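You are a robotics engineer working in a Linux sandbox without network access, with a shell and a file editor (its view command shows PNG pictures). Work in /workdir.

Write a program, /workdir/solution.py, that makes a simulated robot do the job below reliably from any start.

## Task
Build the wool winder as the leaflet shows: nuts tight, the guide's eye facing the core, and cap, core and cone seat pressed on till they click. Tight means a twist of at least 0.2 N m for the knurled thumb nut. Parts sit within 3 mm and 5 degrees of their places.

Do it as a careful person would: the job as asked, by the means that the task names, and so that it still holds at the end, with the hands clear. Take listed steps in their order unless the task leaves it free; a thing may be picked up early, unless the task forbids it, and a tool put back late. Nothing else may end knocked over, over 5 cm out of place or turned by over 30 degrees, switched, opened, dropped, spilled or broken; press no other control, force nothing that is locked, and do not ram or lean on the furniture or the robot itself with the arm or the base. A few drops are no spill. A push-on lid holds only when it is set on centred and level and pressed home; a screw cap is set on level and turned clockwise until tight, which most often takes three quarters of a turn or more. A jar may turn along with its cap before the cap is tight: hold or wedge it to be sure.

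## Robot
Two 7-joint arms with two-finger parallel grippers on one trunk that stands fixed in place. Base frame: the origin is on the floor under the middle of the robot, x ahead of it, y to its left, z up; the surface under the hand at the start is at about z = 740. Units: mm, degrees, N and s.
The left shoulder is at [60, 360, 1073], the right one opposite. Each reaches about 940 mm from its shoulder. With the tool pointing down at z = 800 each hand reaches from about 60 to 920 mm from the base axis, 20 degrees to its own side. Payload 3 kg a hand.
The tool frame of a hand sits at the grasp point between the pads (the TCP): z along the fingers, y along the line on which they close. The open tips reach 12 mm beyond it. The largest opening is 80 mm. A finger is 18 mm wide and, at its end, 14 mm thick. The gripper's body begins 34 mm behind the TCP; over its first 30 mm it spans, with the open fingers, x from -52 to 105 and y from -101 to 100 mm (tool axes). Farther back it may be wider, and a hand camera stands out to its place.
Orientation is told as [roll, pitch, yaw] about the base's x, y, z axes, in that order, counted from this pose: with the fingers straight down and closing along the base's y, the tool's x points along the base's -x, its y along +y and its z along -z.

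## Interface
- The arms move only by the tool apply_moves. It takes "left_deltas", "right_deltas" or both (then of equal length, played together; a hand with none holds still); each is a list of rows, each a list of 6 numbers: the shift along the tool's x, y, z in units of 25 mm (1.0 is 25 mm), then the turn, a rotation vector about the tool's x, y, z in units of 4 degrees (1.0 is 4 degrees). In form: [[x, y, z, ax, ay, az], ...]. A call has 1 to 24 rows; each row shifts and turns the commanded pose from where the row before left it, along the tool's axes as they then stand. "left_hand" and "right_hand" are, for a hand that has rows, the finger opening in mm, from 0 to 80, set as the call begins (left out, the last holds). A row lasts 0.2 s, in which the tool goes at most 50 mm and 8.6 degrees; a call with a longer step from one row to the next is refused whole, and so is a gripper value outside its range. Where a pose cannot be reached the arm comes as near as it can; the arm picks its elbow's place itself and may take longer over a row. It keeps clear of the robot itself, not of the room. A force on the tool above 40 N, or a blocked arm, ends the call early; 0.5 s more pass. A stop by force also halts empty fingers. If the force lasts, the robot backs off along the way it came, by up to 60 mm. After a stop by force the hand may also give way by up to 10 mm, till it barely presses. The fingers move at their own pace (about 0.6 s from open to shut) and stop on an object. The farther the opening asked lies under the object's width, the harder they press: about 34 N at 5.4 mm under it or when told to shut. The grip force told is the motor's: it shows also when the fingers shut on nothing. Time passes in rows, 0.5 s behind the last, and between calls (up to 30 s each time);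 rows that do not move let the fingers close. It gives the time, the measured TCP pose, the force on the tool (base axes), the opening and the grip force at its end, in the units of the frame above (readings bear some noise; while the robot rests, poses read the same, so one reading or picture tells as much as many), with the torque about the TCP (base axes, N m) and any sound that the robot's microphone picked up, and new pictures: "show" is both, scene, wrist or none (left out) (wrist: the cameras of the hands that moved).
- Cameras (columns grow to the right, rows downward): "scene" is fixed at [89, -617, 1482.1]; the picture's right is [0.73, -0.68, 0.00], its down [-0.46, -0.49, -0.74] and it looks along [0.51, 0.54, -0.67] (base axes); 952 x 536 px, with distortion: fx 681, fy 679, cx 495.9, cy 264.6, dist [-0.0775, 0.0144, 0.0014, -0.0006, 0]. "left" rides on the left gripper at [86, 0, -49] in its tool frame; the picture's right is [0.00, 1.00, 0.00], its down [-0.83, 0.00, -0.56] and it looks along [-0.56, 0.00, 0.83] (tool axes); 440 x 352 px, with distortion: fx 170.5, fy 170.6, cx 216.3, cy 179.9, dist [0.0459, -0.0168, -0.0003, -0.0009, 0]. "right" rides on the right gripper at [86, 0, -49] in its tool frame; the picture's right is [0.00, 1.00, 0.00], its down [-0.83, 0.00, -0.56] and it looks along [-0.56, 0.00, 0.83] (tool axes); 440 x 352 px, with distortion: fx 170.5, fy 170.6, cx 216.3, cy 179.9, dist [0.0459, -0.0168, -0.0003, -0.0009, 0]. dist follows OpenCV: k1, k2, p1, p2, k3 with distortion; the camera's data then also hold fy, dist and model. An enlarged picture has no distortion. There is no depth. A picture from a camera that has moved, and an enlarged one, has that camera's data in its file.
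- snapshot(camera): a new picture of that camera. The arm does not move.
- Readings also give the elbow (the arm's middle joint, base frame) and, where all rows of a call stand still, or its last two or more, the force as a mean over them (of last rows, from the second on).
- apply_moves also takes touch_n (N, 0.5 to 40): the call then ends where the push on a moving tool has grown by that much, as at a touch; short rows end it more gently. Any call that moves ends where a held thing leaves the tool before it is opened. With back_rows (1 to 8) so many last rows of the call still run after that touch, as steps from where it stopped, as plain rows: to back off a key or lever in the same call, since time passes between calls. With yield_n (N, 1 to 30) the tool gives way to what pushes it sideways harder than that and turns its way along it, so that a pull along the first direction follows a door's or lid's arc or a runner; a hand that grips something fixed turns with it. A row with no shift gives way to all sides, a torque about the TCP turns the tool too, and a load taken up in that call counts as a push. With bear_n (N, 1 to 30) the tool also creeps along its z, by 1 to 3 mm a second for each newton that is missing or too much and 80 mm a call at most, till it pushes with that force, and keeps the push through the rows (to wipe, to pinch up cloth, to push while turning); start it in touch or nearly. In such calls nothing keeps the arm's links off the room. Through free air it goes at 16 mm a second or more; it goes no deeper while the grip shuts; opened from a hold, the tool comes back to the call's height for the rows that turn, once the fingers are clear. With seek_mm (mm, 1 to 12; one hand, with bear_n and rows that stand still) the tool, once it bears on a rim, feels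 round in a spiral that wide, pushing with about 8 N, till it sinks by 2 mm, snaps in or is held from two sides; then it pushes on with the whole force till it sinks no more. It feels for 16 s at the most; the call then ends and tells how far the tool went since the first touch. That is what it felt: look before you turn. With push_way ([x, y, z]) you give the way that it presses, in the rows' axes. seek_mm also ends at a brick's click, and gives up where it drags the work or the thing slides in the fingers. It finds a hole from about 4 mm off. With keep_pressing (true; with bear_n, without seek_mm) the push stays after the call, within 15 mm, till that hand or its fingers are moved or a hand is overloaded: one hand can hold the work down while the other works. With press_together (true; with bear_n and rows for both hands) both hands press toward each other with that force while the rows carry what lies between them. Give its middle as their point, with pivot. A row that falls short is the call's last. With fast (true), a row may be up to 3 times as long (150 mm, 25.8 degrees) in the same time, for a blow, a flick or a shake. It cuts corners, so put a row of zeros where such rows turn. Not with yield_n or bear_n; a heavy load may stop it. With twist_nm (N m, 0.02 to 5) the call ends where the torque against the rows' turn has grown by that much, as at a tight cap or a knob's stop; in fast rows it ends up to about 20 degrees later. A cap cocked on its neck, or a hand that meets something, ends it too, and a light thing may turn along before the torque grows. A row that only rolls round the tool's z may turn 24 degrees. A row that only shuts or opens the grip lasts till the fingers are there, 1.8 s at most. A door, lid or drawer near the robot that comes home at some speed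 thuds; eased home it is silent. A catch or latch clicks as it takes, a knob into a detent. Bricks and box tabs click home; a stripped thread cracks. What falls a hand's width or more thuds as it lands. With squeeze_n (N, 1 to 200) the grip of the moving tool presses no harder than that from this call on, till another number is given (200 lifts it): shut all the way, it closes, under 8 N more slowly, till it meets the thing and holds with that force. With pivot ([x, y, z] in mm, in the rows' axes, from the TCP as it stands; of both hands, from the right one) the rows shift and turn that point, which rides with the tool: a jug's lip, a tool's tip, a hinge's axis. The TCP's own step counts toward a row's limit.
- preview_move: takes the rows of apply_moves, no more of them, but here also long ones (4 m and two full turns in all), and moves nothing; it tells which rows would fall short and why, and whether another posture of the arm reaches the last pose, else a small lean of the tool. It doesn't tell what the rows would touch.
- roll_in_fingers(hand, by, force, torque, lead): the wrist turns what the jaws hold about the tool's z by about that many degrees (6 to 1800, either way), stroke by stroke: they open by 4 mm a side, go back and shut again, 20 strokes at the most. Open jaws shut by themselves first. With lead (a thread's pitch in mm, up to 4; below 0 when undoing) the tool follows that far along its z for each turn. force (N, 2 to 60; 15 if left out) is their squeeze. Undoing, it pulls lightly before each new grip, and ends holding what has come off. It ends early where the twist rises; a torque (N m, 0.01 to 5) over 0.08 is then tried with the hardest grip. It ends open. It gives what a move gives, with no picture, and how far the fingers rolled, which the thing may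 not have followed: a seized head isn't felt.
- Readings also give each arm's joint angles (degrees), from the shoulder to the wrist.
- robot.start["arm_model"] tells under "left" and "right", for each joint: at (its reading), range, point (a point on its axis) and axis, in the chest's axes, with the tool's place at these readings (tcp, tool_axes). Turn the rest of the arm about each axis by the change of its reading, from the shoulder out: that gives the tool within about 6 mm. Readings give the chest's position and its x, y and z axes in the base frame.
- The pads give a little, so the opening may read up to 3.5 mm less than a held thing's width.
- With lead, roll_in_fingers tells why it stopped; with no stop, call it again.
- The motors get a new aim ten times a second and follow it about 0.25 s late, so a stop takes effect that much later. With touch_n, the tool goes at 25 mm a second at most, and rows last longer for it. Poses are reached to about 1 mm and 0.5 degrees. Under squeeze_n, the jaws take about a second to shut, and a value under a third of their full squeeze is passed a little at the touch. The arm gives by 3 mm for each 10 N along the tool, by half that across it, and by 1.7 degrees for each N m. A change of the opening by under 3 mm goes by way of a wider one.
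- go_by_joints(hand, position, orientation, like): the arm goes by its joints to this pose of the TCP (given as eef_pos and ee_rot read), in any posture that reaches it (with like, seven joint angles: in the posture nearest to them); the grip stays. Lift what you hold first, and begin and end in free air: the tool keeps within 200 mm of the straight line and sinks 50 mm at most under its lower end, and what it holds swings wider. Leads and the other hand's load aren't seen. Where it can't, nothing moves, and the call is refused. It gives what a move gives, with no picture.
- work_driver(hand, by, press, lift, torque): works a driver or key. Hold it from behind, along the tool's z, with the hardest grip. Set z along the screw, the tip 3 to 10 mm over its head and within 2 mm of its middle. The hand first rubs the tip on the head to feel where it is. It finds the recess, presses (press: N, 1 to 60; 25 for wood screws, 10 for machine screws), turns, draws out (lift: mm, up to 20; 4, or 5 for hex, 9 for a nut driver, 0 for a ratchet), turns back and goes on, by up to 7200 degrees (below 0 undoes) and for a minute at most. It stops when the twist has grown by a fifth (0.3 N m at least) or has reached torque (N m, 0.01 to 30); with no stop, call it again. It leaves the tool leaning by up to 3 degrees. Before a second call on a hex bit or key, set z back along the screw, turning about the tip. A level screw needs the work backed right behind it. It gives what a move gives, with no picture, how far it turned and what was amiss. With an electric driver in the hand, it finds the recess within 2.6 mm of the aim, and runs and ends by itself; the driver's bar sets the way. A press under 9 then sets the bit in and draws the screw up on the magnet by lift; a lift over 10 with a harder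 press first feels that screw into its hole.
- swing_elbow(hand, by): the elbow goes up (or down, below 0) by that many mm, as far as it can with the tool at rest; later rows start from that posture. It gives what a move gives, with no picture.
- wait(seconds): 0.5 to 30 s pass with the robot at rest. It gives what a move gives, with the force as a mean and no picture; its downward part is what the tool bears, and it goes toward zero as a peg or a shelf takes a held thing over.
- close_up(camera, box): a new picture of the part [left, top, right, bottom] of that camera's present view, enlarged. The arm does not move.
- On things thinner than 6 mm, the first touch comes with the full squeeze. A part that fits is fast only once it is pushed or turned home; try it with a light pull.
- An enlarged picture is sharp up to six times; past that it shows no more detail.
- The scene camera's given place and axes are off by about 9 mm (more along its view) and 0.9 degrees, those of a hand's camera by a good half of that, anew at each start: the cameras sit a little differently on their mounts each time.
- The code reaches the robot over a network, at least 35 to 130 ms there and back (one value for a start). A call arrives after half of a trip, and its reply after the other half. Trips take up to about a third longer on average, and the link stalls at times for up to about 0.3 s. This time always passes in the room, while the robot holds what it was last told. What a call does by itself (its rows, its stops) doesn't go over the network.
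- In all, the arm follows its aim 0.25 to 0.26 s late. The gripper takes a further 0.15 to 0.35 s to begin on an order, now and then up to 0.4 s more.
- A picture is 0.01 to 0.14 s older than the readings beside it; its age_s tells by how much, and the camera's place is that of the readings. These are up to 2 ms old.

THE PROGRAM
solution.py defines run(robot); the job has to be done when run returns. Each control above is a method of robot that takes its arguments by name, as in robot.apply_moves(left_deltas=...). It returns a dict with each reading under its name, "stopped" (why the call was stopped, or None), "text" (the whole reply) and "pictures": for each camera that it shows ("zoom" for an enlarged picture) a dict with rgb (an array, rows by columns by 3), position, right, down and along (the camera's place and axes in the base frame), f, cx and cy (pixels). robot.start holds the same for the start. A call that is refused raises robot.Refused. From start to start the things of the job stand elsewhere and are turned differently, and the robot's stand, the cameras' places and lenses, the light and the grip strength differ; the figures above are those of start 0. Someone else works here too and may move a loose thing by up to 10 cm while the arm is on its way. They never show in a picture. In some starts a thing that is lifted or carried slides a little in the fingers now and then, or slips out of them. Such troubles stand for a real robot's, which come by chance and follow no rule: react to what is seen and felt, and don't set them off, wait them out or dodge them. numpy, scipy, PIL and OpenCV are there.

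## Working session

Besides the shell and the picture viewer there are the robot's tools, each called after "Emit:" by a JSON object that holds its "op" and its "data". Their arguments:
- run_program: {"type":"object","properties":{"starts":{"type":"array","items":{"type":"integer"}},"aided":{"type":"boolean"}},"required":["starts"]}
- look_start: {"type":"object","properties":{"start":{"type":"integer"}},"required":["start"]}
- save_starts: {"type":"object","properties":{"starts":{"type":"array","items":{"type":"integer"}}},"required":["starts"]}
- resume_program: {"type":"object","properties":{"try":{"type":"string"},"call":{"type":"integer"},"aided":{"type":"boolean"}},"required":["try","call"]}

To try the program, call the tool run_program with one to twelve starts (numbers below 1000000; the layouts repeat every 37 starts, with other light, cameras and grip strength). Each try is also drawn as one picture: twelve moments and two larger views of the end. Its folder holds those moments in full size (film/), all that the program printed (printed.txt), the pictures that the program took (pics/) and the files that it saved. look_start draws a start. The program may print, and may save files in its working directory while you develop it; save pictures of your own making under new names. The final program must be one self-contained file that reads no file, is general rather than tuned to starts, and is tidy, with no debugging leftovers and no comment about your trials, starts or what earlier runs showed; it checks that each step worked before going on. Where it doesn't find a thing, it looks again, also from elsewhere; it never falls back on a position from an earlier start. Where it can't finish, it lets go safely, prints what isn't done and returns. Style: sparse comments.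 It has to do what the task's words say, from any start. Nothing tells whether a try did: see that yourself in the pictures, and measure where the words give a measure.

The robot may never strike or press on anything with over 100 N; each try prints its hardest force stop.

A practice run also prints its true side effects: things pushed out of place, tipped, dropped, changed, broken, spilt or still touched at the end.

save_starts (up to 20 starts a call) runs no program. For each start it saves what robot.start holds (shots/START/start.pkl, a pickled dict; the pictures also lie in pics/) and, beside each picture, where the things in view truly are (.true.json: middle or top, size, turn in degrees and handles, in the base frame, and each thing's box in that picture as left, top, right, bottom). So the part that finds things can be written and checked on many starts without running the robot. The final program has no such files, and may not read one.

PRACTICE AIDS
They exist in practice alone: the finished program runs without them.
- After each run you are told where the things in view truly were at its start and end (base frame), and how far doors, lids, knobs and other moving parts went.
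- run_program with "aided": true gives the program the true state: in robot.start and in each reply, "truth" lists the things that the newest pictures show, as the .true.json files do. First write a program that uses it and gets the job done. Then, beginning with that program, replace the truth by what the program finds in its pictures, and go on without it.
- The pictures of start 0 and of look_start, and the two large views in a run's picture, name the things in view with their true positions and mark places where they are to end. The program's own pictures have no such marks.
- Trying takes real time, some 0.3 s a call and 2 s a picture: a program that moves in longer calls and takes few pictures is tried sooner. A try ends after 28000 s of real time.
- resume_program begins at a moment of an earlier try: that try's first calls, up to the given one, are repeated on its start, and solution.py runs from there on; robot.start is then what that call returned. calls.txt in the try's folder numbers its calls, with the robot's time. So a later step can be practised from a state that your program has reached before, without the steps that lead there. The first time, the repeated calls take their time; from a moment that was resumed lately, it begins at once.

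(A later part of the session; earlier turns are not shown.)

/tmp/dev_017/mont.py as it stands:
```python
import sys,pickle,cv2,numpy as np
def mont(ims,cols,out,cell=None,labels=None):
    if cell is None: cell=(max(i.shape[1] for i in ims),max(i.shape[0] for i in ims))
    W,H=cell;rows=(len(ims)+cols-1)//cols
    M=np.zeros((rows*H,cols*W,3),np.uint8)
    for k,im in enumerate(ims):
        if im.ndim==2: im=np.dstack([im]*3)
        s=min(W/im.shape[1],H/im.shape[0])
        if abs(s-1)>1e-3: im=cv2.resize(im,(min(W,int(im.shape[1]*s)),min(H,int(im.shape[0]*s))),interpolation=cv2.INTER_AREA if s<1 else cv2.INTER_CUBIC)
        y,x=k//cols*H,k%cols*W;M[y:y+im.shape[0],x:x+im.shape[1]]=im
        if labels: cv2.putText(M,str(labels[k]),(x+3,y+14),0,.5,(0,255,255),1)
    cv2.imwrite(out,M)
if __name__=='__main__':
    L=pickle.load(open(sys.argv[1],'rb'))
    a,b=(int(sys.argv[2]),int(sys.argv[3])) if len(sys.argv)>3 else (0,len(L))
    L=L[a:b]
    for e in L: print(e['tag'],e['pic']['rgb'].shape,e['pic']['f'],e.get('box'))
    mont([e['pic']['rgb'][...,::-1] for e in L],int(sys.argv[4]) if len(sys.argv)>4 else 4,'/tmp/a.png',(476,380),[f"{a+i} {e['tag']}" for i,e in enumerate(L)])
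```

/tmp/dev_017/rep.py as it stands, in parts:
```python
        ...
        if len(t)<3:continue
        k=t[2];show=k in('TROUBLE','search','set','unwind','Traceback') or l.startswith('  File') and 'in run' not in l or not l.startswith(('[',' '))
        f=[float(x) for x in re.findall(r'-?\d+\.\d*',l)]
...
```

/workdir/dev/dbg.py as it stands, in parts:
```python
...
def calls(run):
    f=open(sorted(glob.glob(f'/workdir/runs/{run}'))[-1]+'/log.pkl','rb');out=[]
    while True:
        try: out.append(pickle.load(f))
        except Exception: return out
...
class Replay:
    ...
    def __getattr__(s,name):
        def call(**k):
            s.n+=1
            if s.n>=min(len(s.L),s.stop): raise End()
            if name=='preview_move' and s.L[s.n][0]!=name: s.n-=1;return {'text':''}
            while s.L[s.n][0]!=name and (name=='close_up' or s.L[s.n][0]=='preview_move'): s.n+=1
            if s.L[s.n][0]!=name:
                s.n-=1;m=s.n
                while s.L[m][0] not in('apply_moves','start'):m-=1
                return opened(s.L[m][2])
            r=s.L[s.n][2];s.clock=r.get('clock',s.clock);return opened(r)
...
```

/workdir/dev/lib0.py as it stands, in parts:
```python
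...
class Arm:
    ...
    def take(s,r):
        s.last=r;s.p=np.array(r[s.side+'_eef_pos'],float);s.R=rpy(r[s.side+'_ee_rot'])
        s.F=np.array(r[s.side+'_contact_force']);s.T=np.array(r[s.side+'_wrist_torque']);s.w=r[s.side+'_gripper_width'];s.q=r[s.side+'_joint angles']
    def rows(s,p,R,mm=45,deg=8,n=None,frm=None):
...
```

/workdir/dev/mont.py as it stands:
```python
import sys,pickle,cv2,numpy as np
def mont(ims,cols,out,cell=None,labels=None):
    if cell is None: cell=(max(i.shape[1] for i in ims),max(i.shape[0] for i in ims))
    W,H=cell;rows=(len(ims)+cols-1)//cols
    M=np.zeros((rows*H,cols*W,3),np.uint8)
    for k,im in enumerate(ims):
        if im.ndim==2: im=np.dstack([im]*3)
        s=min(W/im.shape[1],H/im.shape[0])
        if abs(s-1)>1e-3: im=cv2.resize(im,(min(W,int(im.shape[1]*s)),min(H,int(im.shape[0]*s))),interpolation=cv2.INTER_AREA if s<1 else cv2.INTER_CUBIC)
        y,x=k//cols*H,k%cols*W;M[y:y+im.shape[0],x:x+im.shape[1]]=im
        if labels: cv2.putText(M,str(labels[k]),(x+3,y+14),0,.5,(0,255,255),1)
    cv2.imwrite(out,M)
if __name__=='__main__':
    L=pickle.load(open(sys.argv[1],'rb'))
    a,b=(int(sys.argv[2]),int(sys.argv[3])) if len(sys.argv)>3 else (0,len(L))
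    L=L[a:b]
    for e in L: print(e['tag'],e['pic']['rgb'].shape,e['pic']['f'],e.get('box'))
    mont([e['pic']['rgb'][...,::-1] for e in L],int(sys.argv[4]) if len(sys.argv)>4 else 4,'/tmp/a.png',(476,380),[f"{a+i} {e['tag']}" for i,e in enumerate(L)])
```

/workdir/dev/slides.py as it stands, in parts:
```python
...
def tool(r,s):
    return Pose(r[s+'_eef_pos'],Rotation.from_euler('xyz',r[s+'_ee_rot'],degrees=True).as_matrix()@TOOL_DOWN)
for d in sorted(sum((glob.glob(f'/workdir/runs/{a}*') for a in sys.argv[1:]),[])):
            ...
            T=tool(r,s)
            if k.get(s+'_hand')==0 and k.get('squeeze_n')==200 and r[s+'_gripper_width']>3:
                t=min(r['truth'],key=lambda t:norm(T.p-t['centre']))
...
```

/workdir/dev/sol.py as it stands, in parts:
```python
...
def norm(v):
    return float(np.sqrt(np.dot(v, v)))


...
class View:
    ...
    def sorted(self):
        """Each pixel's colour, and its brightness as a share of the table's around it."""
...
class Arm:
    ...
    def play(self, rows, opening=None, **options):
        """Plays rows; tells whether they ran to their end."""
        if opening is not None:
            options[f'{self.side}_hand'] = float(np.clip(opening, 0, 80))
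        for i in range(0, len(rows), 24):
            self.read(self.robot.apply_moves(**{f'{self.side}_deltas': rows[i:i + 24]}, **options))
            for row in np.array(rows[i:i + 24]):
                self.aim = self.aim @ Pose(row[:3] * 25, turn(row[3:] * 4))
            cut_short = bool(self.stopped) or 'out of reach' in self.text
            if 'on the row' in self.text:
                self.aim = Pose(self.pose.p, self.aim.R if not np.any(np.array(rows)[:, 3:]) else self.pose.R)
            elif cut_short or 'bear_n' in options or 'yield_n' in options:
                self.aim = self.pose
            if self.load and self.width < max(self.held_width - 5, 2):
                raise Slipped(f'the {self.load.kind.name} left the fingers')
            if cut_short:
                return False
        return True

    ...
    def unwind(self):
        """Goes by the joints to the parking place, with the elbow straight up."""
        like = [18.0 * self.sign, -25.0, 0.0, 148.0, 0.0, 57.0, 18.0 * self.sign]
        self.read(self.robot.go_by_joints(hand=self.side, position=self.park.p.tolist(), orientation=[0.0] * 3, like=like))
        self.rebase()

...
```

Emit:
{"op": "run_program", "data": {"starts": [1,2,4,5], "aided": true}}

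```text
start 1: the program ran to its end; ended at 904 s after 564 calls; force stops 1, the hardest at 40 N; side effects: none; picture: runs/018_start1/film.png
truly, at the start (base frame, mm): large white gear middle [445.0, 249.0, 762.0], turned -23.0 degrees; yellow gear middle [565.0, 291.0, 751.0], turned -160.0 degrees; small orange gear middle [599.0, 447.0, 762.0], turned -118.0 degrees; black spacer middle [463.0, 96.0, 752.0], turned -35.0 degrees; black spacer middle [548.0, 170.0, 752.0], turned -86.0 degrees; gear cover middle [751.0, 302.0, 757.0], turned -87.0 degrees; red crank middle [533.0, -538.0, 764.0], turned 108.0 degrees; black platter middle [545.0, -289.0, 760.0], turned 172.0 degrees; yarn guide middle [760.0, -408.0, 807.0], turned 6.0 degrees; white tension disc middle [908.0, -364.0, 744.0], turned -149.0 degrees; white tension disc middle [474.0, -170.0, 744.0], turned 32.0 degrees; tension spring middle [651.0, -416.0, 749.0], turned -43.0 degrees; black axle cap middle [762.0, 13.0, 748.0], turned 115.0 degrees; teal core middle [674.0, -290.0, 781.0], turned -89.0 degrees; knurled thumb nut middle [668.0, 286.0, 748.0], turned 4.0 degrees; knurled thumb nut middle [728.0, -118.0, 748.0], turned -99.0 degrees
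truly, at the end (base frame, mm): large white gear middle [622.0, 51.0, 776.0], turned -27.0 degrees; yellow gear middle [622.0, -10.0, 765.0], turned 171.0 degrees; small orange gear middle [622.0, -46.0, 776.0], turned -148.0 degrees; black spacer middle [622.0, -100.0, 764.0], turned 54.0 degrees; black spacer middle [621.0, 105.0, 764.0], turned -87.0 degrees; gear cover middle [622.0, 3.0, 780.0], turned -90.0 degrees; red crank middle [621.0, 71.0, 815.0], turned -86.0 degrees; black platter middle [622.0, -46.0, 806.0], turned -148.0 degrees; yarn guide middle [770.0, -406.0, 807.0], turned 8.0 degrees; white tension disc middle [908.0, -364.0, 744.0], turned -149.0 degrees; white tension disc middle [557.0, -135.0, 768.0], turned 33.0 degrees; tension spring middle [651.0, -416.0, 749.0], turned -43.0 degrees; black axle cap middle [622.0, 50.0, 820.0], turned -91.0 degrees; teal core middle [622.0, -46.0, 848.0], turned -65.0 degrees; knurled thumb nut middle [668.0, 286.0, 748.0], turned 4.0 degrees; knurled thumb nut middle [622.0, 105.0, 791.0], turned -117.0 degrees
Stopped: the fingers did not get the tension disc. Not done: tension disc, tension spring, thumb nut, cone seat, yarn guide
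cpu 105 s, clock 904 s

start 2: the program ran to its end; ended at 1514 s after 811 calls; force stops 0; side effects: none; picture: runs/018_start2/film.png
truly, at the start (base frame, mm): large white gear middle [506.0, 175.0, 762.0], turned 125.0 degrees; yellow gear middle [699.0, 319.0, 751.0], turned 84.0 degrees; small orange gear middle [720.0, 602.0, 762.0], turned 77.0 degrees; black spacer middle [556.0, 61.0, 752.0], turned -111.0 degrees; black spacer middle [473.0, 549.0, 752.0], turned -69.0 degrees; gear cover middle [800.0, 417.0, 757.0], turned -76.0 degrees; red crank middle [720.0, -348.0, 764.0], turned 21.0 degrees; black platter middle [612.0, -175.0, 760.0], turned -10.0 degrees; yarn guide middle [828.0, -288.0, 807.0], turned -7.0 degrees; white tension disc middle [639.0, -269.0, 744.0], turned 96.0 degrees; white tension disc middle [792.0, 129.0, 744.0], turned 78.0 degrees; tension spring middle [735.0, -126.0, 749.0], turned 154.0 degrees; black axle cap middle [532.0, -39.0, 748.0], turned -46.0 degrees; teal core middle [817.0, -17.0, 781.0], turned -92.0 degrees; knurled thumb nut middle [606.0, 333.0, 748.0], turned -142.0 degrees; knurled thumb nut middle [767.0, -83.0, 748.0], turned 155.0 degrees
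truly, at the end (base frame, mm): large white gear middle [672.0, 201.0, 776.0], turned 135.0 degrees; yellow gear middle [672.0, 140.0, 765.0], turned 74.0 degrees; small orange gear middle [672.0, 104.0, 776.0], turned 48.0 degrees; black spacer middle [672.0, 255.0, 764.0], turned -173.0 degrees; black spacer middle [672.0, 50.0, 764.0], turned -114.0 degrees; gear cover middle [671.0, 153.0, 780.0], turned -90.0 degrees; red crank middle [692.0, 206.0, 815.0], turned -166.0 degrees; black platter middle [672.0, 104.0, 806.0], turned 48.0 degrees; yarn guide middle [602.0, 104.0, 811.0], turned 90.0 degrees; white tension disc middle [607.0, 16.0, 777.0], turned 135.0 degrees; white tension disc middle [607.0, 15.0, 768.0], turned 92.0 degrees; tension spring middle [606.0, 15.0, 791.0], turned 168.0 degrees; black axle cap middle [672.0, 201.0, 819.0], turned -7.0 degrees; teal core middle [672.0, 104.0, 848.0], turned -87.0 degrees; knurled thumb nut middle [607.0, 15.0, 808.0], turned 4.0 degrees; knurled thumb nut middle [672.0, 255.0, 791.0], turned 160.0 degrees
cpu 178 s, clock 1514 s

start 4: the program ran to its end; ended at 1086 s after 621 calls; force stops 1, the hardest at 40 N; side effects: none; picture: runs/018_start4/film.png
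truly, at the start (base frame, mm): large white gear middle [644.0, 299.0, 762.0], turned 139.0 degrees; yellow gear middle [449.0, 342.0, 751.0], turned 28.0 degrees; small orange gear middle [474.0, 131.0, 762.0], turned -132.0 degrees; black spacer middle [533.0, 233.0, 752.0], turned 121.0 degrees; black spacer middle [780.0, -27.0, 752.0], turned 81.0 degrees; gear cover middle [766.0, 190.0, 757.0], turned -86.0 degrees; red crank middle [646.0, -485.0, 764.0], turned -45.0 degrees; black platter middle [509.0, -558.0, 760.0], turned 71.0 degrees; yarn guide middle [715.0, -376.0, 807.0], turned -16.0 degrees; white tension disc middle [743.0, -73.0, 744.0], turned -113.0 degrees; white tension disc middle [371.0, -462.0, 744.0], turned -80.0 degrees; tension spring middle [504.0, -387.0, 749.0], turned -39.0 degrees; black axle cap middle [687.0, 6.0, 748.0], turned -41.0 degrees; teal core middle [526.0, -328.0, 781.0], turned -175.0 degrees; knurled thumb nut middle [708.0, -146.0, 748.0], turned -112.0 degrees; knurled thumb nut middle [481.0, -112.0, 748.0], turned -72.0 degrees
truly, at the end (base frame, mm): large white gear middle [622.0, 51.0, 776.0], turned 120.0 degrees; yellow gear middle [622.0, -10.0, 765.0], turned 53.0 degrees; small orange gear middle [622.0, -46.0, 776.0], turned -151.0 degrees; black spacer middle [622.0, 105.0, 764.0], turned 106.0 degrees; black spacer middle [622.0, -100.0, 764.0], turned 134.0 degrees; gear cover middle [621.0, 3.0, 780.0], turned -90.0 degrees; red crank middle [612.0, 68.0, 815.0], turned -60.0 degrees; black platter middle [622.0, -46.0, 806.0], turned 29.0 degrees; yarn guide middle [552.0, -46.0, 811.0], turned 90.0 degrees; white tension disc middle [557.0, -135.0, 768.0], turned -114.0 degrees; white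 tension disc middle [557.0, -135.0, 777.0], turned -36.0 degrees; tension spring middle [557.0, -136.0, 791.0], turned -13.0 degrees; black axle cap middle [622.0, 51.0, 819.0], turned -40.0 degrees; teal core middle [622.0, -46.0, 848.0], turned -145.0 degrees; knurled thumb nut middle [622.0, -100.0, 791.0], turned -139.0 degrees; knurled thumb nut middle [622.0, 105.0, 791.0], turned -70.0 degrees
cpu 106 s, clock 1086 s

start 5: the program ran to its end; ended at 1578 s after 776 calls; force stops 0; side effects: none; picture: runs/018_start5/film.png
truly, at the start (base frame, mm): large white gear middle [403.0, 129.0, 762.0], turned 176.0 degrees; yellow gear middle [416.0, 274.0, 751.0], turned 36.0 degrees; small orange gear middle [579.0, 311.0, 762.0], turned -90.0 degrees; black spacer middle [620.0, 443.0, 752.0], turned 108.0 degrees; black spacer middle [495.0, 394.0, 752.0], turned -128.0 degrees; gear cover middle [774.0, 325.0, 757.0], turned -88.0 degrees; red crank middle [516.0, -260.0, 764.0], turned -28.0 degrees; black platter middle [428.0, -292.0, 760.0], turned 99.0 degrees; yarn guide middle [674.0, -379.0, 807.0], turned -1.0 degrees; white tension disc middle [611.0, -193.0, 744.0], turned -148.0 degrees; white tension disc middle [782.0, -309.0, 744.0], turned -67.0 degrees; tension spring middle [762.0, -45.0, 749.0], turned 2.0 degrees; black axle cap middle [537.0, -181.0, 748.0], turned 1.0 degrees; teal core middle [401.0, -194.0, 781.0], turned 112.0 degrees; knurled thumb nut middle [481.0, 189.0, 748.0], turned 63.0 degrees; knurled thumb nut middle [468.0, 44.0, 748.0], turned 135.0 degrees
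truly, at the end (base frame, mm): large white gear middle [622.0, 150.0, 776.0], turned -121.0 degrees; yellow gear middle [622.0, 90.0, 765.0], turned 22.0 degrees; small orange gear middle [622.0, 53.0, 776.0], turned -89.0 degrees; black spacer middle [622.0, 205.0, 764.0], turned 92.0 degrees; black spacer middle [622.0, 0.0, 764.0], turned -170.0 degrees; gear cover middle [622.0, 102.0, 780.0], turned -90.0 degrees; red crank middle [614.0, 169.0, 815.0], turned -65.0 degrees; black platter middle [622.0, 53.0, 806.0], turned 151.0 degrees; yarn guide middle [552.0, 54.0, 811.0], turned 90.0 degrees; white tension disc middle [557.0, -35.0, 777.0], turned -103.0 degrees; white tension disc middle [557.0, -35.0, 768.0], turned -36.0 degrees; tension spring middle [556.0, -36.0, 791.0], turned 15.0 degrees; black axle cap middle [622.0, 150.0, 819.0], turned 85.0 degrees; teal core middle [622.0, 53.0, 848.0], turned 127.0 degrees; knurled thumb nut middle [557.0, -35.0, 808.0], turned 14.0 degrees; knurled thumb nut middle [622.0, 205.0, 791.0], turned 126.0 degrees
cpu 286 s, clock 1578 s
```

```bash
cd /workdir/dev; export OMP_NUM_THREADS=1 OPENBLAS_NUM_THREADS=1; sed -i "s/'TROUBLE','search','set','unwind'/'TROUBLE','search','set','unwind','DROP','meeting'/" rep.py; W=190 python rep.py 018; python slides.py 018 | grep -v "crank\|platter"
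```

```text
== 018_start1 Stopped: the fingers did not get the tension disc. Not done: tension disc, tension spring, thumb nut, cone seat, yarn guide | cpu 105 s, clock 904 s
   [81 152s] DROP spacer [441.63 107.56 776.65]
   [82 153s] TROUBLE Slipped('dropped on purpose') ((left [440.4 100.9 783.3] None) (right [ 430.3 -480.3 1030.1] None))
   [101 182s] examine spacer ((spacer 0.15) (axle cap 0.31) (tension spring 0.45)) [-0.36  0.77 -0.01]
   [101 182s] search spacer 0
   [282 514s] meeting [430.     0.   854.39] [-0.11  0.99 -0.09] [-0.78 -0.14 -0.61] [428.84 126.16 853.48] [-0.11 -0.99 -0.09] [-0.78  0.14 -0.61]
   [304 558s] DROP axle cap [431.91  19.19 773.74]
   [305 560s] TROUBLE Slipped('dropped on purpose') ((left [440.   19.3 778.2] None) (right [ 429.2 -481.3 1029.9] None))
   [306 561s] search axle cap 0
   [328 607s] grasp left axle cap tcp in part [ 4.  0. -6.] lean 28.53 roll (413.49 1.64) q7 1.5
   [334 620s]   load (0.4 0.36) [ 1.37 -0.04  0.85] [-0.16 -1.56  0.09]
   [337 623s] set down axle cap -0.29 [439.95  19.62 750.16]
   [349 648s] examine axle cap ((axle cap 0.44)) [ 0.07  0.08 -0.09]
   [351 648s] grasp right axle cap tcp in part [ 7. -0. 16.] lean 48.68 roll (650.7 -11.36) q7 -1.8
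   [358 659s] set down axle cap 0.49 [440.57 119.75 750.17]
   [365 672s] study ((axle cap 0.45)) [440.4  118.45 749.42] [0.08 0.11 0.99]
   [372 683s]   load (0.51 0.53) [-0.88 -0.13  1.46] [ 0.04  7.61 -0.  ]
   [382 699s] unwind left (113.2 36.1 -133.4 149.1 29.4 61.1 -41.5)
   [411 758s]   sought -2.68 force [-0.1 -1.1  2.5] off [ 0.46 -0.69] clock: 757.8
   [425 780s] grasp right tension disc tcp in part [ 0.   0.  16.2] lean 32.0 roll (688.98 -180.36) q7 -151.1
   [428 784s]   shut 0.1 error [ 3.52 -1.13 12.19] force [-0.7  0.2 -0.3]
   [429 785s] TROUBLE Trouble('the fingers did not get the tension disc') ((left [ 429.6  479.2 1030. ] None) (right [ 911.2 -364.1  769.4] None))
   [436 788s] grasp right tension disc tcp in part [ 0.   0.  16.2] lean 32.0 roll (689.33 -180.4) q7 -151.5
   [439 793s]   shut 0.0 error [ 4.74 -2.11 12.54] force [ 0.6  0.7 -0.7]
   [440 794s] TROUBLE Trouble('the fingers did not get the tension disc') ((left [ 429.6  479.2 1030. ] None) (right [ 912.8 -364.8  769.6] None))
   [447 798s] grasp right tension disc tcp in part [ 0.   0.  16.2] lean 32.0 roll (689.3 -180.41) q7 -151.2
   [450 802s]   shut 0.0 error [ 4.56 -1.11 11.3 ] force [-0.1 -0.1  0.1]
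   [451 804s] TROUBLE Trouble('the fingers did not get the tension disc') ((left [ 429.6  479.2 1030. ] None) (right [ 911.9 -364.1  768.7] None))
   [458 807s] grasp right tension disc tcp in part [ 0.   0.  16.2] lean 32.0 roll (689.37 -180.4) q7 -151.1
   [461 812s]   shut 0.0 error [ 2.08 -2.34 10.88] force [ 0.1  1.3 -0.2]
   [462 813s] TROUBLE Trouble('the fingers did not get the tension disc') ((left [ 429.6  479.2 1030. ] None) (right [ 909.6 -365.3  766.4] None))
   [469 816s] grasp right tension disc tcp in part [ 0.   0.  16.2] lean 32.0 roll (689.47 -180.38) q7 -149.9
   [472 821s]   shut 0.0 error [ 3.16 -0.79 10.74] force [-0.1 -0.5 -1.1]
   [473 822s] TROUBLE Trouble('the fingers did not get the tension disc') ((left [ 429.6  479.2 1030. ] None) (right [ 910.2 -364.5  766.1] None))
   [480 826s] grasp right tension disc tcp in part [ 0.   0.  16.2] lean 32.0 roll (689.39 -180.4) q7 -150.8
   [483 830s]   shut 0.2 error [ 4.34 -1.41 11.01] force [ 0.   0.1 -0.5]
   [484 832s] TROUBLE Trouble('the fingers did not get the tension disc') ((left [ 429.6  479.2 1030. ] None) (right [ 911.7 -364.6  766.5] None))
   [491 834s] grasp right tension disc tcp in part [ 0.   0.  16.2] lean 32.0 roll (689.26 -180.43) q7 -150.9
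   [494 839s]   shut 0.0 error [ 3.27 -1.7  10.87] force [0.6 0.  0.4]
   [495 840s] TROUBLE Trouble('the fingers did not get the tension disc') ((left [ 429.6  479.2 1030. ] None) (right [ 911.3 -364.5  766.8] None))
   [502 844s] grasp right tension disc tcp in part [ 0.   0.  16.2] lean 32.0 roll (689.44 -180.39) q7 -150.7
   [505 848s]   shut 0.1 error [ 2.67 -0.8   8.95] force [-0.2  0.5  0.3]
   [506 849s] TROUBLE Trouble('the fingers did not get the tension disc') ((left [ 429.6  479.2 1030. ] None) (right [ 910.9 -364.9  766. ] None))
   [513 853s] grasp right tension disc tcp in part [ 0.   0.  16.2] lean 32.0 roll (689.48 -180.42) q7 -150.6
   [516 858s]   shut 0.2 error [ 3.43 -1.43  9.13] force [0.4 0.2 0.7]
   [517 859s] TROUBLE Trouble('the fingers did not get the tension disc') ((left [ 429.6  479.2 1030. ] None) (right [ 910.8 -365.2  765.7] None))
   [524 862s] grasp right tension disc tcp in part [ 0.   0.  16.2] lean 32.0 roll (689.26 -180.43) q7 -150.5
   [527 867s]   shut 0.1 error [ 3.15 -0.95  9.11] force [ 0.4  0.2 -0.4]
   [528 868s] TROUBLE Trouble('the fingers did not get the tension disc') ((left [ 429.6  479.2 1030. ] None) (right [ 910.8 -364.5  765.6] None))
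   [535 871s] grasp right tension disc tcp in part [ 0.   0.  16.2] lean 32.0 roll (689.51 -180.39) q7 -151.0
   [538 876s]   shut 0.0 error [ 3.49 -1.59  9.1 ] force [-0.2 -1.5 -0.1]
   [539 878s] TROUBLE Trouble('the fingers did not get the tension disc') ((left [ 429.6  479.2 1030. ] None) (right [ 910.6 -364.3  765.7] None))
   [546 881s] grasp right tension disc tcp in part [ 0.   0.  16.2] lean 32.0 roll (689.37 -180.4) q7 -151.0
   [549 886s]   shut 0.0 error [ 3.24 -0.95  8.31] force [-0.3  0.4 -0.1]
   [550 887s] TROUBLE Trouble('the fingers did not get the tension disc') ((left [ 429.6  479.2 1030. ] None) (right [ 911.1 -364.2  764.8] None))
   [557 890s] grasp right tension disc tcp in part [ 0.   0.  16.2] lean 32.0 roll (689.37 -180.42) q7 -150.4
   [560 895s]   shut 0.1 error [ 3.73 -1.41  8.91] force [ 0.7 -0.3  0.6]
   [561 896s] TROUBLE Trouble('the fingers did not get the tension disc') ((left [ 429.6  479.2 1030. ] None) (right [ 910.7 -364.8  764.3] None))
   seeks 3 torque reads [0.49, 0.33] heard [(380, 'snap'), (396, 'snap')]
== 018_start2 cpu 178 s, clock 1514 s
   [68 132s] DROP orange gear [434.63 220.2  784.01]
   [69 133s] TROUBLE Slipped('dropped on purpose') ((left [438.8 220.1 787.2] None) (right [ 431.5 -479.9 1030.2] None))
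   [69 133s] search orange gear 0
   [82 171s] meeting [ 430.   -100.    818.89] [ 0.36 -0.77 -0.53] [ 0.53  0.63 -0.57] [ 408.94 -154.93  845.42] [ 0.36  0.77 -0.53] [0.48 0.33 0.81]
   [85 182s]   load (0.34 0.33) [-2.32  0.02  0.28] [-0.04  0.32 -0.06]
   [93 199s]   load (0.65 0.35) [0.74 0.71 1.14] [ 0.11  1.53 -2.63]
   [95 201s] set down orange gear 1.39 [420.56 -99.62 763.39]
   [98 205s] TROUBLE Blocked('the right arm did not get through') ((left [ 428.6  479.9 1030.1] None) (right [412.7 -97.7 838.8] None))
   [108 225s] TROUBLE Slipped('the orange gear left the fingers') ((left [ 430.   479.7 1030.3] None) (right [677.3 133.  828.9] None))
   [108 225s] search orange gear 0
   [124 248s] meeting [ 430.   -100.    808.94] [ 0.24 -0.66 -0.71] [ 0.21  0.75 -0.63] [ 414.42 -149.37  855.5 ] [ 0.24  0.66 -0.71] [-0.21  0.75  0.63]
   [127 256s]   load (0.18 0.2) [3.84 0.27 7.73] [ 0.22 24.26 -0.71]
   [133 269s] unwind left (-135.0 47.8 121.8 147.4 -42.3 69.2 15.6)
   [136 278s]   load (0.68 0.62) [ 0.11  0.54 -1.15] [0.21 1.2  4.32]
   [139 281s] set down orange gear 0.91 [420.22 -99.99 762.91]
   [188 368s]   verify yellow gear 0.44 [-0.24 -0.11 -0.23] turn -0.61
   [202 394s] TROUBLE Slipped('the thumb nut left the fingers') ((left [498.8 162.2 779.1] None) (right [ 432.9 -481.9 1027.2] None))
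   [214 414s] set down thumb nut 0.42 [ 520.91 -119.71  748.52]
   [292 572s] TROUBLE Slipped('the thumb nut left the fingers') ((left [694.3  30.4 824.4] stopped in row 14 (left hand): the held thing left the tool; the commanded pose is now the measured on
   [292 572s] search thumb nut 0
   [305 600s] TROUBLE Trouble('the thumb nut could not be taken') ((left [ 428.6  480.1 1030.7] None) (right [710.8  44.  832.8] None))
   [308 609s] examine thumb nut ((thumb nut 0.39) (tension disc 0.33)) [-7.88 -2.26 -0.02]
   [312 616s] study ((thumb nut 0.31) (tension disc 0.25)) [805.74  58.79 751.26] [ 0.52 -0.12  0.84]
   [312 616s] TROUBLE Trouble('the thumb nut could not be taken') ((left [790.1  60.  814.3] None) (right [ 427.3 -478.5 1029.4] None))
   [313 620s] search thumb nut 0
   [317 627s] examine thumb nut ((thumb nut 0.33) (tension disc 0.34)) [ 5.16 -6.36 -0.04]
   [327 654s] TROUBLE Slipped('the thumb nut left the fingers') ((left [668.7 105.7 829.1] stopped in row 9 (left hand): the held thing left the tool; the commanded pose is now the measured one
   [338 679s] TROUBLE Trouble('the thumb nut could not be taken') ((left [706.2 235.1 836.5] None) (right [ 429.7 -479.  1029.1] None))
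   [339 681s] search thumb nut 0
   [345 692s] examine thumb nut ((thumb nut 0.63) (tension disc 0.49)) [ 4.49 -0.31 -0.07]
   [431 852s] meeting [500.   100.   859.76] [-0.11  0.99 -0.08] [-0.99 -0.12 -0.11] [499.28 227.54 859.12] [-0.11 -0.99 -0.08] [-0.79  0.14 -0.59]
   [449 894s] examine axle cap ((spacer 0.05) (axle cap 0.0) (tension spring 0.0)) [ 8.06  2.46 -0.  ]
   [460 923s] TROUBLE Trouble('the axle cap could not be taken') ((left [ 429.1  479.7 1030.6] None) (right [522.8 -51.5 813.9] None))
   [462 926s] examine axle cap ((spacer 0.17) (axle cap 0.26) (tension spring 0.45)) [-0.07  1.21  0.02]
   [462 926s] search axle cap 0
   [471 947s] examine axle cap ((spacer 0.26) (axle cap 0.46) (tension spring 0.2)) [-0.84  7.02 -0.13]
   [503 1014s] DROP core [425.41 -21.46 803.5 ]
   [504 1015s] TROUBLE Slipped('dropped on purpose') ((left [ 429.4  479.4 1027. ] None) (right [459.6 -21.5 818.5] None))
   [504 1015s] search core 0
   [518 1039s] grasp right core tcp in part [-0.  0. 59.] lean 51.18 roll (608.31 31.16) q7 10.9
   [525 1052s] set down core 0.47 [440.36 180.86 781.47]
   [559 1112s] examine tension disc ((thumb nut 0.04) (tension disc 0.17)) [-9.63 -2.32  0.01]
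   [579 1155s] TROUBLE Trouble('the tension disc did not go on') ((left [ 432.1  479.  1028.9] None) (right [606.5  13.8 840.5] None))
   [581 1158s]   load (0.73 0.66) [0.08 0.1  3.15] [0.02 1.01 0.  ]
   [585 1163s] set down tension disc 1.2 [500.12  21.06 745.72]
   [603 1188s] examine tension spring ((tension spring 0.44)) [-0.28 -0.01  0.  ]
   [608 1196s]   load (0.47 0.46) [-2.73  0.05  0.92] [0.03 0.85 0.  ]
   [627 1231s] set down thumb nut -0.43 [480.38 179.46 748.04]
   [637 1244s] meeting [ 430.   -100.    858.38] [ 0.   -1.   -0.07] [-1. -0. -0.] [ 429.05 -154.09  860.18] [ 0.    1.   -0.07] [-0.    0.07  1.  ]
   [646 1265s] unwind left (-143.9 38.6 129.1 148.1 -32.9 63.3 8.8)
   [653 1280s] set down thumb nut -0.02 [440.32 -98.43 748.08]
   [771 1452s] examine cone seat ((cone seat 0.43)) [-1.07  0.35  0.26]
   [775 1461s] DROP cone seat [ 460.64 -198.52  792.25]
   [776 1463s] TROUBLE Slipped('dropped on purpose') ((left [ 430.4  479.6 1029.8] None) (right [ 462.2 -201.   790.4] None))
   [776 1463s] search cone seat 0
   [780 1468s] examine cone seat ((cone seat 0.42)) [-0.69  0.42  0.2 ]
   [795 1489s] examine yarn guide ((yarn guide 0.62)) [-0.57  4.74  0.01]
   seeks 9 torque reads [0.22, 0.29, 0.26, 0.31] heard [(495, 'snap'), (539, 'snap'), (790, 'snap')]
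== 018_start4 cpu 106 s, clock 1086 s
   [58 124s] TROUBLE Blocked('the left arm did not get through') ((left [407.6 253.3 789.2] None) (right [ 429.3 -481.1 1030.7] None))
   [68 142s] set down yellow gear 0.5 [400.07 239.9  751.5 ]
   [105 201s] DROP spacer [433.02 -19.12 772.4 ]
   [106 202s] TROUBLE Slipped('dropped on purpose') ((left [ 428.5  478.6 1029.3] None) (right [442.  -19.1 775.1] None))
   [121 228s]   sought 28.21 force [0.6 1.6 1. ] off [ 0.01 -0.35] clock: 228.0
   [131 250s] examine spacer ((spacer 0.21) (axle cap 0.32) (tension spring 0.46)) [ 2.03  2.8  -0.07]
   [131 250s] search spacer 0
   [142 273s] examine spacer ((spacer 0.41)) [0.1  0.22 0.09]
   [144 273s] grasp left spacer tcp in part [10. -0. 25.] lean 50.6 roll (454.83 -73.83) q7 -80.6
   [152 286s] set down spacer -0.02 [439.74 -20.16 753.87]
   [179 332s]   verify yellow gear 0.29 [ 0.13 -0.14  0.28] turn 0.12
   [324 605s] DROP crank [ 373.43 -109.45  795.9 ]
   [325 607s] TROUBLE Slipped('dropped on purpose') ((left [ 429.1  479.6 1029.6] None) (right [ 391.9 -116.5  806.3] None))
   [326 612s] unwind right (98.8 47.6 -121.5 147.6 42.4 69.0 -51.9)
   [327 617s] search crank 0
   [356 676s] meeting [430.   100.   850.91] [-0.11  0.99 -0.09] [0.09 0.1  0.99] [429.27 225.95 849.81] [-0.11 -0.99 -0.09] [-0.76  0.14 -0.63]
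   [363 698s] DROP platter [410.81  95.25 782.98]
   [364 700s] TROUBLE Slipped('dropped on purpose') ((left [ 429.6  479.  1028.6] None) (right [420.1  98.7 791.9] None))
   [365 701s] search platter 0
   [374 710s] meeting [430.  100.  860.1] [-0.12  0.99 -0.08] [-0.89 -0.07  0.44] [429.28 226.73 859.5 ] [-0.12 -0.99 -0.08] [-0.82  0.14 -0.55]
   [435 800s] examine tension disc ((thumb nut 0.82) (tension disc 0.17)) [ 0.42  8.65 -0.03]
   [461 844s]   load (0.4 0.38) [-3.07  0.46  0.19] [ 0.19 -0.31  0.  ]
   seeks 8 torque reads [0.18, 0.1, 0.1, 0.28, -0.03, 0.21, 0.36, 0.17, 0.17, 0.09, -0.06, 0.22, 0.32] heard [(404, 'snap'), (416, 'snap'), (601, 'snap')]
== 018_start5 cpu 286 s, clock 1578 s
   [41 90s] DROP white gear [406.48 121.23 801.46]
   [42 92s] TROUBLE Slipped('dropped on purpose') ((left [ 430.3  480.  1030.5] None) (right [400.5 118.5 808.1] None))
   [44 99s] search white gear 0
   [93 178s] TROUBLE Slipped('the spacer left the fingers') ((left [635.5 225.  836.8] None) (right [ 429.3 -479.4 1030.6] None))
   [112 208s] examine spacer ((spacer 0.22) (axle cap 0.29) (tension spring 0.45)) [-0.72  1.26 -0.09]
   [112 208s] search spacer 0
   [119 222s] study ((spacer 0.21) (axle cap 0.3) (tension spring 0.18)) [624.65 243.86 752.4 ] [-0.13 -0.07 -0.99]
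   [119 222s] TROUBLE Trouble('the spacer could not be taken') ((left [620.1 238.2 823.3] None) (right [ 429.3 -479.2 1029.9] None))
   [119 222s] search spacer 0
   [148 284s] TROUBLE Slipped('the gear cover left the fingers') ((left [627.  341.6 787.5] stopped in row 10 (left hand): the held thing left the tool; the commanded pose is now the measured o
   [148 284s] search gear cover 0
   [157 299s]   verify yellow gear 0.42 [ 0.45 -0.08  0.28] turn 0.09
   [293 567s] TROUBLE Slipped('the crank left the fingers') ((left [ 677.8 -100.3  795. ] stopped in row 11 (left hand): the held thing left the tool; the commanded pose is now the measured one
   [293 567s] search crank 0
   [306 608s] TROUBLE Trouble('the fingers did not get the crank') ((left [ 429.8  477.8 1029.2] None) (right [ 649.4 -176.7  761.5] None))
   [319 654s] TROUBLE Trouble('the fingers did not get the crank') ((left [ 427.6  479.6 1029.5] None) (right [ 646.6 -183.   762. ] None))
   [332 707s] TROUBLE Trouble('the fingers did not get the crank') ((left [ 430.7  478.5 1029. ] None) (right [ 643.7 -183.   763.8] None))
   [345 758s] TROUBLE Trouble('the fingers did not get the crank') ((left [ 428.6  481.9 1028.1] None) (right [ 638.6 -187.3  762.3] None))
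   [358 811s] TROUBLE Trouble('the fingers did not get the crank') ((left [ 428.1  479.7 1029.3] None) (right [ 637.3 -185.6  760.9] None))
   [372 850s] meeting [ 500.   -100.    852.44] [-0.3   0.79 -0.53] [-0.26 -0.6  -0.75] [512.6  -51.33 879.18] [-0.3  -0.79 -0.53] [ 0.89 -0.02 -0.46]
   [387 878s] set down crank 0.33 [419.97  19.91 763.99]
   [416 935s] meeting [500.   100.   870.12] [-0.05  0.99 -0.13] [-0.42  0.1   0.9 ] [499.4  225.96 869.95] [-0.05 -0.99 -0.13] [-0.35  0.14 -0.93]
   [438 985s] DROP axle cap [ 497.53 -186.17  774.16]
   [439 987s] TROUBLE Slipped('dropped on purpose') ((left [ 429.5  481.5 1029.5] None) (right [ 501.4 -179.3  776.9] None))
   [441 991s] search axle cap 0
   [462 1034s] set down axle cap -0.09 [419.39  -0.46 749.6 ]
   [505 1111s] examine tension disc ((thumb nut 0.74) (tension disc 0.18)) [ 3.01 -4.71 -0.02]
   [512 1130s] examine tension disc ((thumb nut 0.51) (tension disc 0.96)) [-3.35 -5.97  0.09]
   [522 1149s] DROP tension disc [ 467.02 -203.22  774.33]
   [523 1151s] TROUBLE Slipped('dropped on purpose') ((left [ 429.2  480.3 1028.9] None) (right [ 460.3 -200.9  780.7] None))
   [539 1183s] search tension disc 0
   [558 1213s] examine tension spring ((tension spring 0.49)) [-0.01  0.45 -0.1 ]
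   [563 1221s]   load (0.4 0.39) [-3.2   0.12  2.28] [-0.   -0.09  0.  ]
   [573 1243s] examine thumb nut ((thumb nut 0.17)) [-0.3  -0.02  0.06]
   [573 1243s] TROUBLE Trouble('the thumb nut could not be taken') ((left [ 429.2  480.3 1028.9] None) (right [479.9 187.5 797.1] None))
   [574 1248s] search thumb nut 0
   [582 1260s] TROUBLE Slipped('the thumb nut left the fingers') ((left [511.  104.5 792.2] stopped in row 7 (left hand): the held thing left the tool; the commanded pose is now the measured on
   [582 1260s] search thumb nut 0
   [591 1274s]   verify tension spring 0.47 [ 0.95 -1.63  0.03] turn -0.0
   [707 1456s] examine cone seat ((cone seat 0.49)) [-0.08  0.6   0.09]
   [721 1476s] examine yarn guide ((yarn guide 0.67)) [-1.36  5.19  0.  ]
   [726 1486s] DROP yarn guide [ 397.02 -221.74  803.7 ]
   [727 1488s] TROUBLE Slipped('dropped on purpose') ((left [ 430.4  481.1 1030. ] None) (right [ 439.1 -221.5  838.4] None))
   [727 1488s] search yarn guide 0
   [734 1500s] study ((yarn guide 0.24)) [ 424.73 -220.42  756.05] [ 0.97 -0.24 -0.1 ]
   [734 1500s] TROUBLE Trouble('the yarn guide could not be taken') ((left [ 427.4 -201.5  854.5] None) (right [ 431.1 -479.1 1029.1] None))
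   [734 1500s] search yarn guide 0
   [747 1531s] grasp right yarn guide tcp in part [ -4.   0. 113.] lean 46.45 roll (528.99 13.32) q7 12.8
   [756 1546s] set down yarn guide -0.59 [ 419.18 -119.23  797.48]
   seeks 2 torque reads [0.24, 0.23, 0.18, 0.34, 0.15, 0.17, -0.05, 0.01, 0.22, 0.31] heard [(487, 'snap'), (499, 'snap'), (716, 'snap')]
018_start1 18 grips
     333 l black axle cap [-0.4  0.3 -0.2] tilt 0->77 w 16.6
018_start2 34 grips
     292 l knurled thumb nut [-60.9  99.1  70.7] tilt 0->180 w 0.0
     327 l knurled thumb nut [-65.3  64.9  92.1] tilt 180->180 w 0.0
     92 r small orange gear [-0.6  0.5  0.1] tilt 67->1 w 21.4
     108 r small orange gear [16.   7.1 21.9] tilt 0->42 w 16.5
     522 r teal core [-0.   0.8 -0.8] tilt 99->1 w 30.5
     572 r white tension disc [ 0.2 -0.1  4.7] tilt 0->1 w 26.5
     648 r knurled thumb nut [-0.6 -0.6 -0.1] tilt 94->0 w 25.9
018_start4 24 grips
     148 l black spacer [ 0.2 -0.4 -0.4] tilt 90->12 w 14.3
018_start5 37 grips
     93 l black spacer [-9.1 21.2 71.7] tilt 0->0 w 0.0
     148 l gear cover [44.3 65.  37.5] tilt 0->0 w 0.0
     230 l tension spring [-32.  -68.2  70.7] tilt 0->0 w 26.0
     232 l tension spring [-30.1  -0.2  -7.5] tilt 0->0 w 26.0
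     582 l knurled thumb nut [17.5 87.9 36.9] tilt 0->0 w 0.1
     374 r white tension disc [ 105.8 -158.4  -71.3] tilt 3->0 w 27.3
     458 r black axle cap [-0.4 -0.4  0.2] tilt 89->15 w 16.9
     751 r yarn guide [-0.5  0.6  0. ] tilt 86->1 w 4.6
```

```bash
cd /workdir/dev; export OMP_NUM_THREADS=1 OPENBLAS_NUM_THREADS=1; cat > show.py <<'E'
"show.py run a b side [truth word]"
from dbg import *
run,a,b,s=sys.argv[1],int(sys.argv[2]),int(sys.argv[3]),sys.argv[4];word=sys.argv[5] if len(sys.argv)>5 else None
L=calls(run)
for i in range(a,b+1):
    n,k,r=L[i]
    if n=='close_up':print(i,'pic');continue
    ex=[x[:170] for x in r['text'].split('\n') if any(w in x for w in('reach','stopped','short','heard','on the row','seek','felt','sank'))]
    kk={x.replace('_deltas',''):(len(y) if 'deltas' in x else y) for x,y in k.items() if x not in('like','orientation')}
    if n=='preview_move':print(i,'preview',kk,ex);continue
    p=np.array(r[s+'_eef_pos'])
    t=sorted([t for t in r.get('truth') or [] if word and word in t['name']],key=lambda t:norm(p-t['centre']))[:1]
    print(i,kk,p,r[s+'_ee_rot'],'w',r[s+'_gripper_width'],'q',np.array(r[s+'_joint angles']).astype(int),[(x['centre'],x['tilt']) for x in t],ex)
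E
python show.py 018_start1 416 430 right; echo; python show.py 018_start4 54 62 left yellow; echo;  python show.py 018_start2 94 100 right orange
```

```text
416 {'left': 11, 'left_hand': 50.0} [ 431.  -479.4 1030.6] [-0.1, 0.3, 0.2] w 39.0 q [-45 -27  26 150  14  56 -29] [] []
417 pic
418 {'left': 11} [ 431.7 -479.4 1030.3] [-0.1, 0.3, 0.3] w 39.0 q [-45 -27  26 150  14  56 -29] [] []
419 preview {'right': 17} ['every row is in reach']
420 preview {'right': 17} ['every row is in reach']
421 {'right': 24, 'right_hand': 50.0} [ 888.3 -361.7  848.6] [0.0, 31.9, -179.9] w 50.1 q [ -22   61   28   73  -49   22 -152] [] []
422 {'right': 2, 'right_hand': 50.0} [ 888.8 -362.3  791.5] [-0.1, 31.9, 180.0] w 50.1 q [ -19   68   25   68  -51   19 -151] [] []
423 pic
424 preview {'right': 1} ['every row is in reach']
425 preview {'right': 16} ['every row is in reach']
426 {'right': 1, 'right_hand': 40.0} [ 891.7 -363.1  780.6] [-0.1, 31.9, -180.0] w 39.9 q [ -19   70   25   66  -51   19 -151] [] []
427 {'right': 6, 'touch_n': 12} [ 911.2 -364.   769. ] [0.3, 33.1, -179.9] w 39.9 q [ -17   76   26   56  -49   21 -155] [] []
428 {'right': 1, 'squeeze_n': 200, 'right_hand': 0.0} [ 910.7 -364.1  768.4] [0.4, 32.9, -179.9] w 0.1 q [ -17   76   26   56  -49   21 -155] [] []
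429 {'right': 1, 'right_hand': 40.0} [ 911.2 -364.1  769.4] [0.3, 33.2, 179.9] w 40.1 q [ -17   76   26   56  -49   21 -155] [] []
430 {'right': 3} [ 882.9 -362.8  794.5] [0.1, 32.3, 179.9] w 40.1 q [ -19   66   24   71  -51   17 -149] [] []

54 pic
55 {'left': 2, 'left_hand': 30.0} [450.1 341.9 792.3] [-0.2, 0.2, -17.2] w 29.9 q [-15  13  14 155 -16  11  -2] [([449.0, 342.0, 751.0], 0)] []
56 {'left': 6, 'touch_n': 12} [450.5 341.9 764.1] [-0.2, 0.2, -17.2] w 29.9 q [-10  19   8 154 -21   7   1] [([449.0, 342.0, 751.0], 0)] []
57 {'left': 1, 'squeeze_n': 200, 'left_hand': 0.0} [450.4 341.9 764.4] [-0.6, -0.1, -17.2] w 16.9 q [-11  19   9 154 -21   6   0] [([449.0, 342.0, 751.0], 0)] []
58 {'left': 24} [407.6 253.3 789.2] [-19.4, 39.8, 130.5] w 16.9 q [115  57 -63 163 163  47  52] [([417.0, 249.0, 780.0], 43)] ['left hand out of reach, approached as far as the arm can: row 22 (row 22: joint 5 at its end (1 is at the shoulder); short by 4.0 mm and 5.0 degrees)']
59 {'left': 8} [ 407.1  253.5 1008.8] [-19.5, 39.8, 130.5] w 16.9 q [ 159   56 -123  173  101   31   88] [([416.0, 249.0, 1000.0], 43)] []
60 {'hand': 'left', 'position': [430.0, 480.0, 1030.0]} [ 430.   479.7 1030.2] [0.0, 0.2, -0.1] w 16.9 q [  6 -27 -23 150 -12  55  -7] [([429.0, 480.0, 1017.0], 1)] []
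61 {'right': 1} [ 430.1  479.7 1030.2] [-0.1, 0.2, -0.1] w 16.9 q [  6 -27 -23 150 -12  55  -7] [([429.0, 480.0, 1017.0], 1)] []
62 {'hand': 'right', 'position': [430.0, -480.0, 1030.0]} [ 430.3  479.6 1030.2] [0.0, 0.2, -0.1] w 16.9 q [  6 -27 -23 150 -12  55  -7] [([429.0, 480.0, 1017.0], 1)] []

94 {'right': 1} [ 420.1 -101.   776.7] [0.6, -9.4, -32.4] w 21.4 q [ 27  37  20 117 135 -31 -63] [([420.0, -101.0, 770.0], 0)] []
95 {'right': 4, 'touch_n': 4.0} [ 420.7 -100.6  768.6] [0.5, -9.4, -32.5] w 21.4 q [ 28  39  20 117 134 -31 -62] [([421.0, -101.0, 762.0], 0)] ["stopped in row 4 (right hand): the force on the tool changed by as much as was asked; the commanded pose now lies on the row's line, as far along as the tool got"]
96 {'right': 1, 'right_hand': 33.4} [ 419.8 -100.4  768.8] [0.5, -9.4, -32.5] w 33.3 q [ 28  38  20 117 134 -31 -62] [([420.0, -101.0, 762.0], 0)] []
97 {'right': 3} [412.9 -96.4 810.3] [0.5, -9.5, -32.5] w 33.3 q [ 32  32  14 117 147 -32 -74] [([420.0, -101.0, 762.0], 0)] []
98 {'right': 11} [412.7 -97.7 838.8] [1.0, -9.6, -32.6] w 33.3 q [ 43  28   0 116 163 -32 -90] [([420.0, -101.0, 762.0], 0)] ['right hand out of reach, approached as far as the arm can: row 1 (row 1: joint 5, 6 at its end (1 is at the shoulder); short by 12.0 mm and 1.0 degrees)']
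99 {'left': 1} [413.  -97.9 838.7] [1.0, -9.6, -32.6] w 33.3 q [ 43  28   0 116 163 -32 -90] [([420.0, -101.0, 762.0], 0)] []
100 {'hand': 'left', 'position': [430.0, 480.0, 1030.0]} [413.  -97.9 838.8] [1.0, -9.6, -32.6] w 33.3 q [ 43  28   0 116 163 -32 -90] [([420.0, -101.0, 762.0], 0)] []
```

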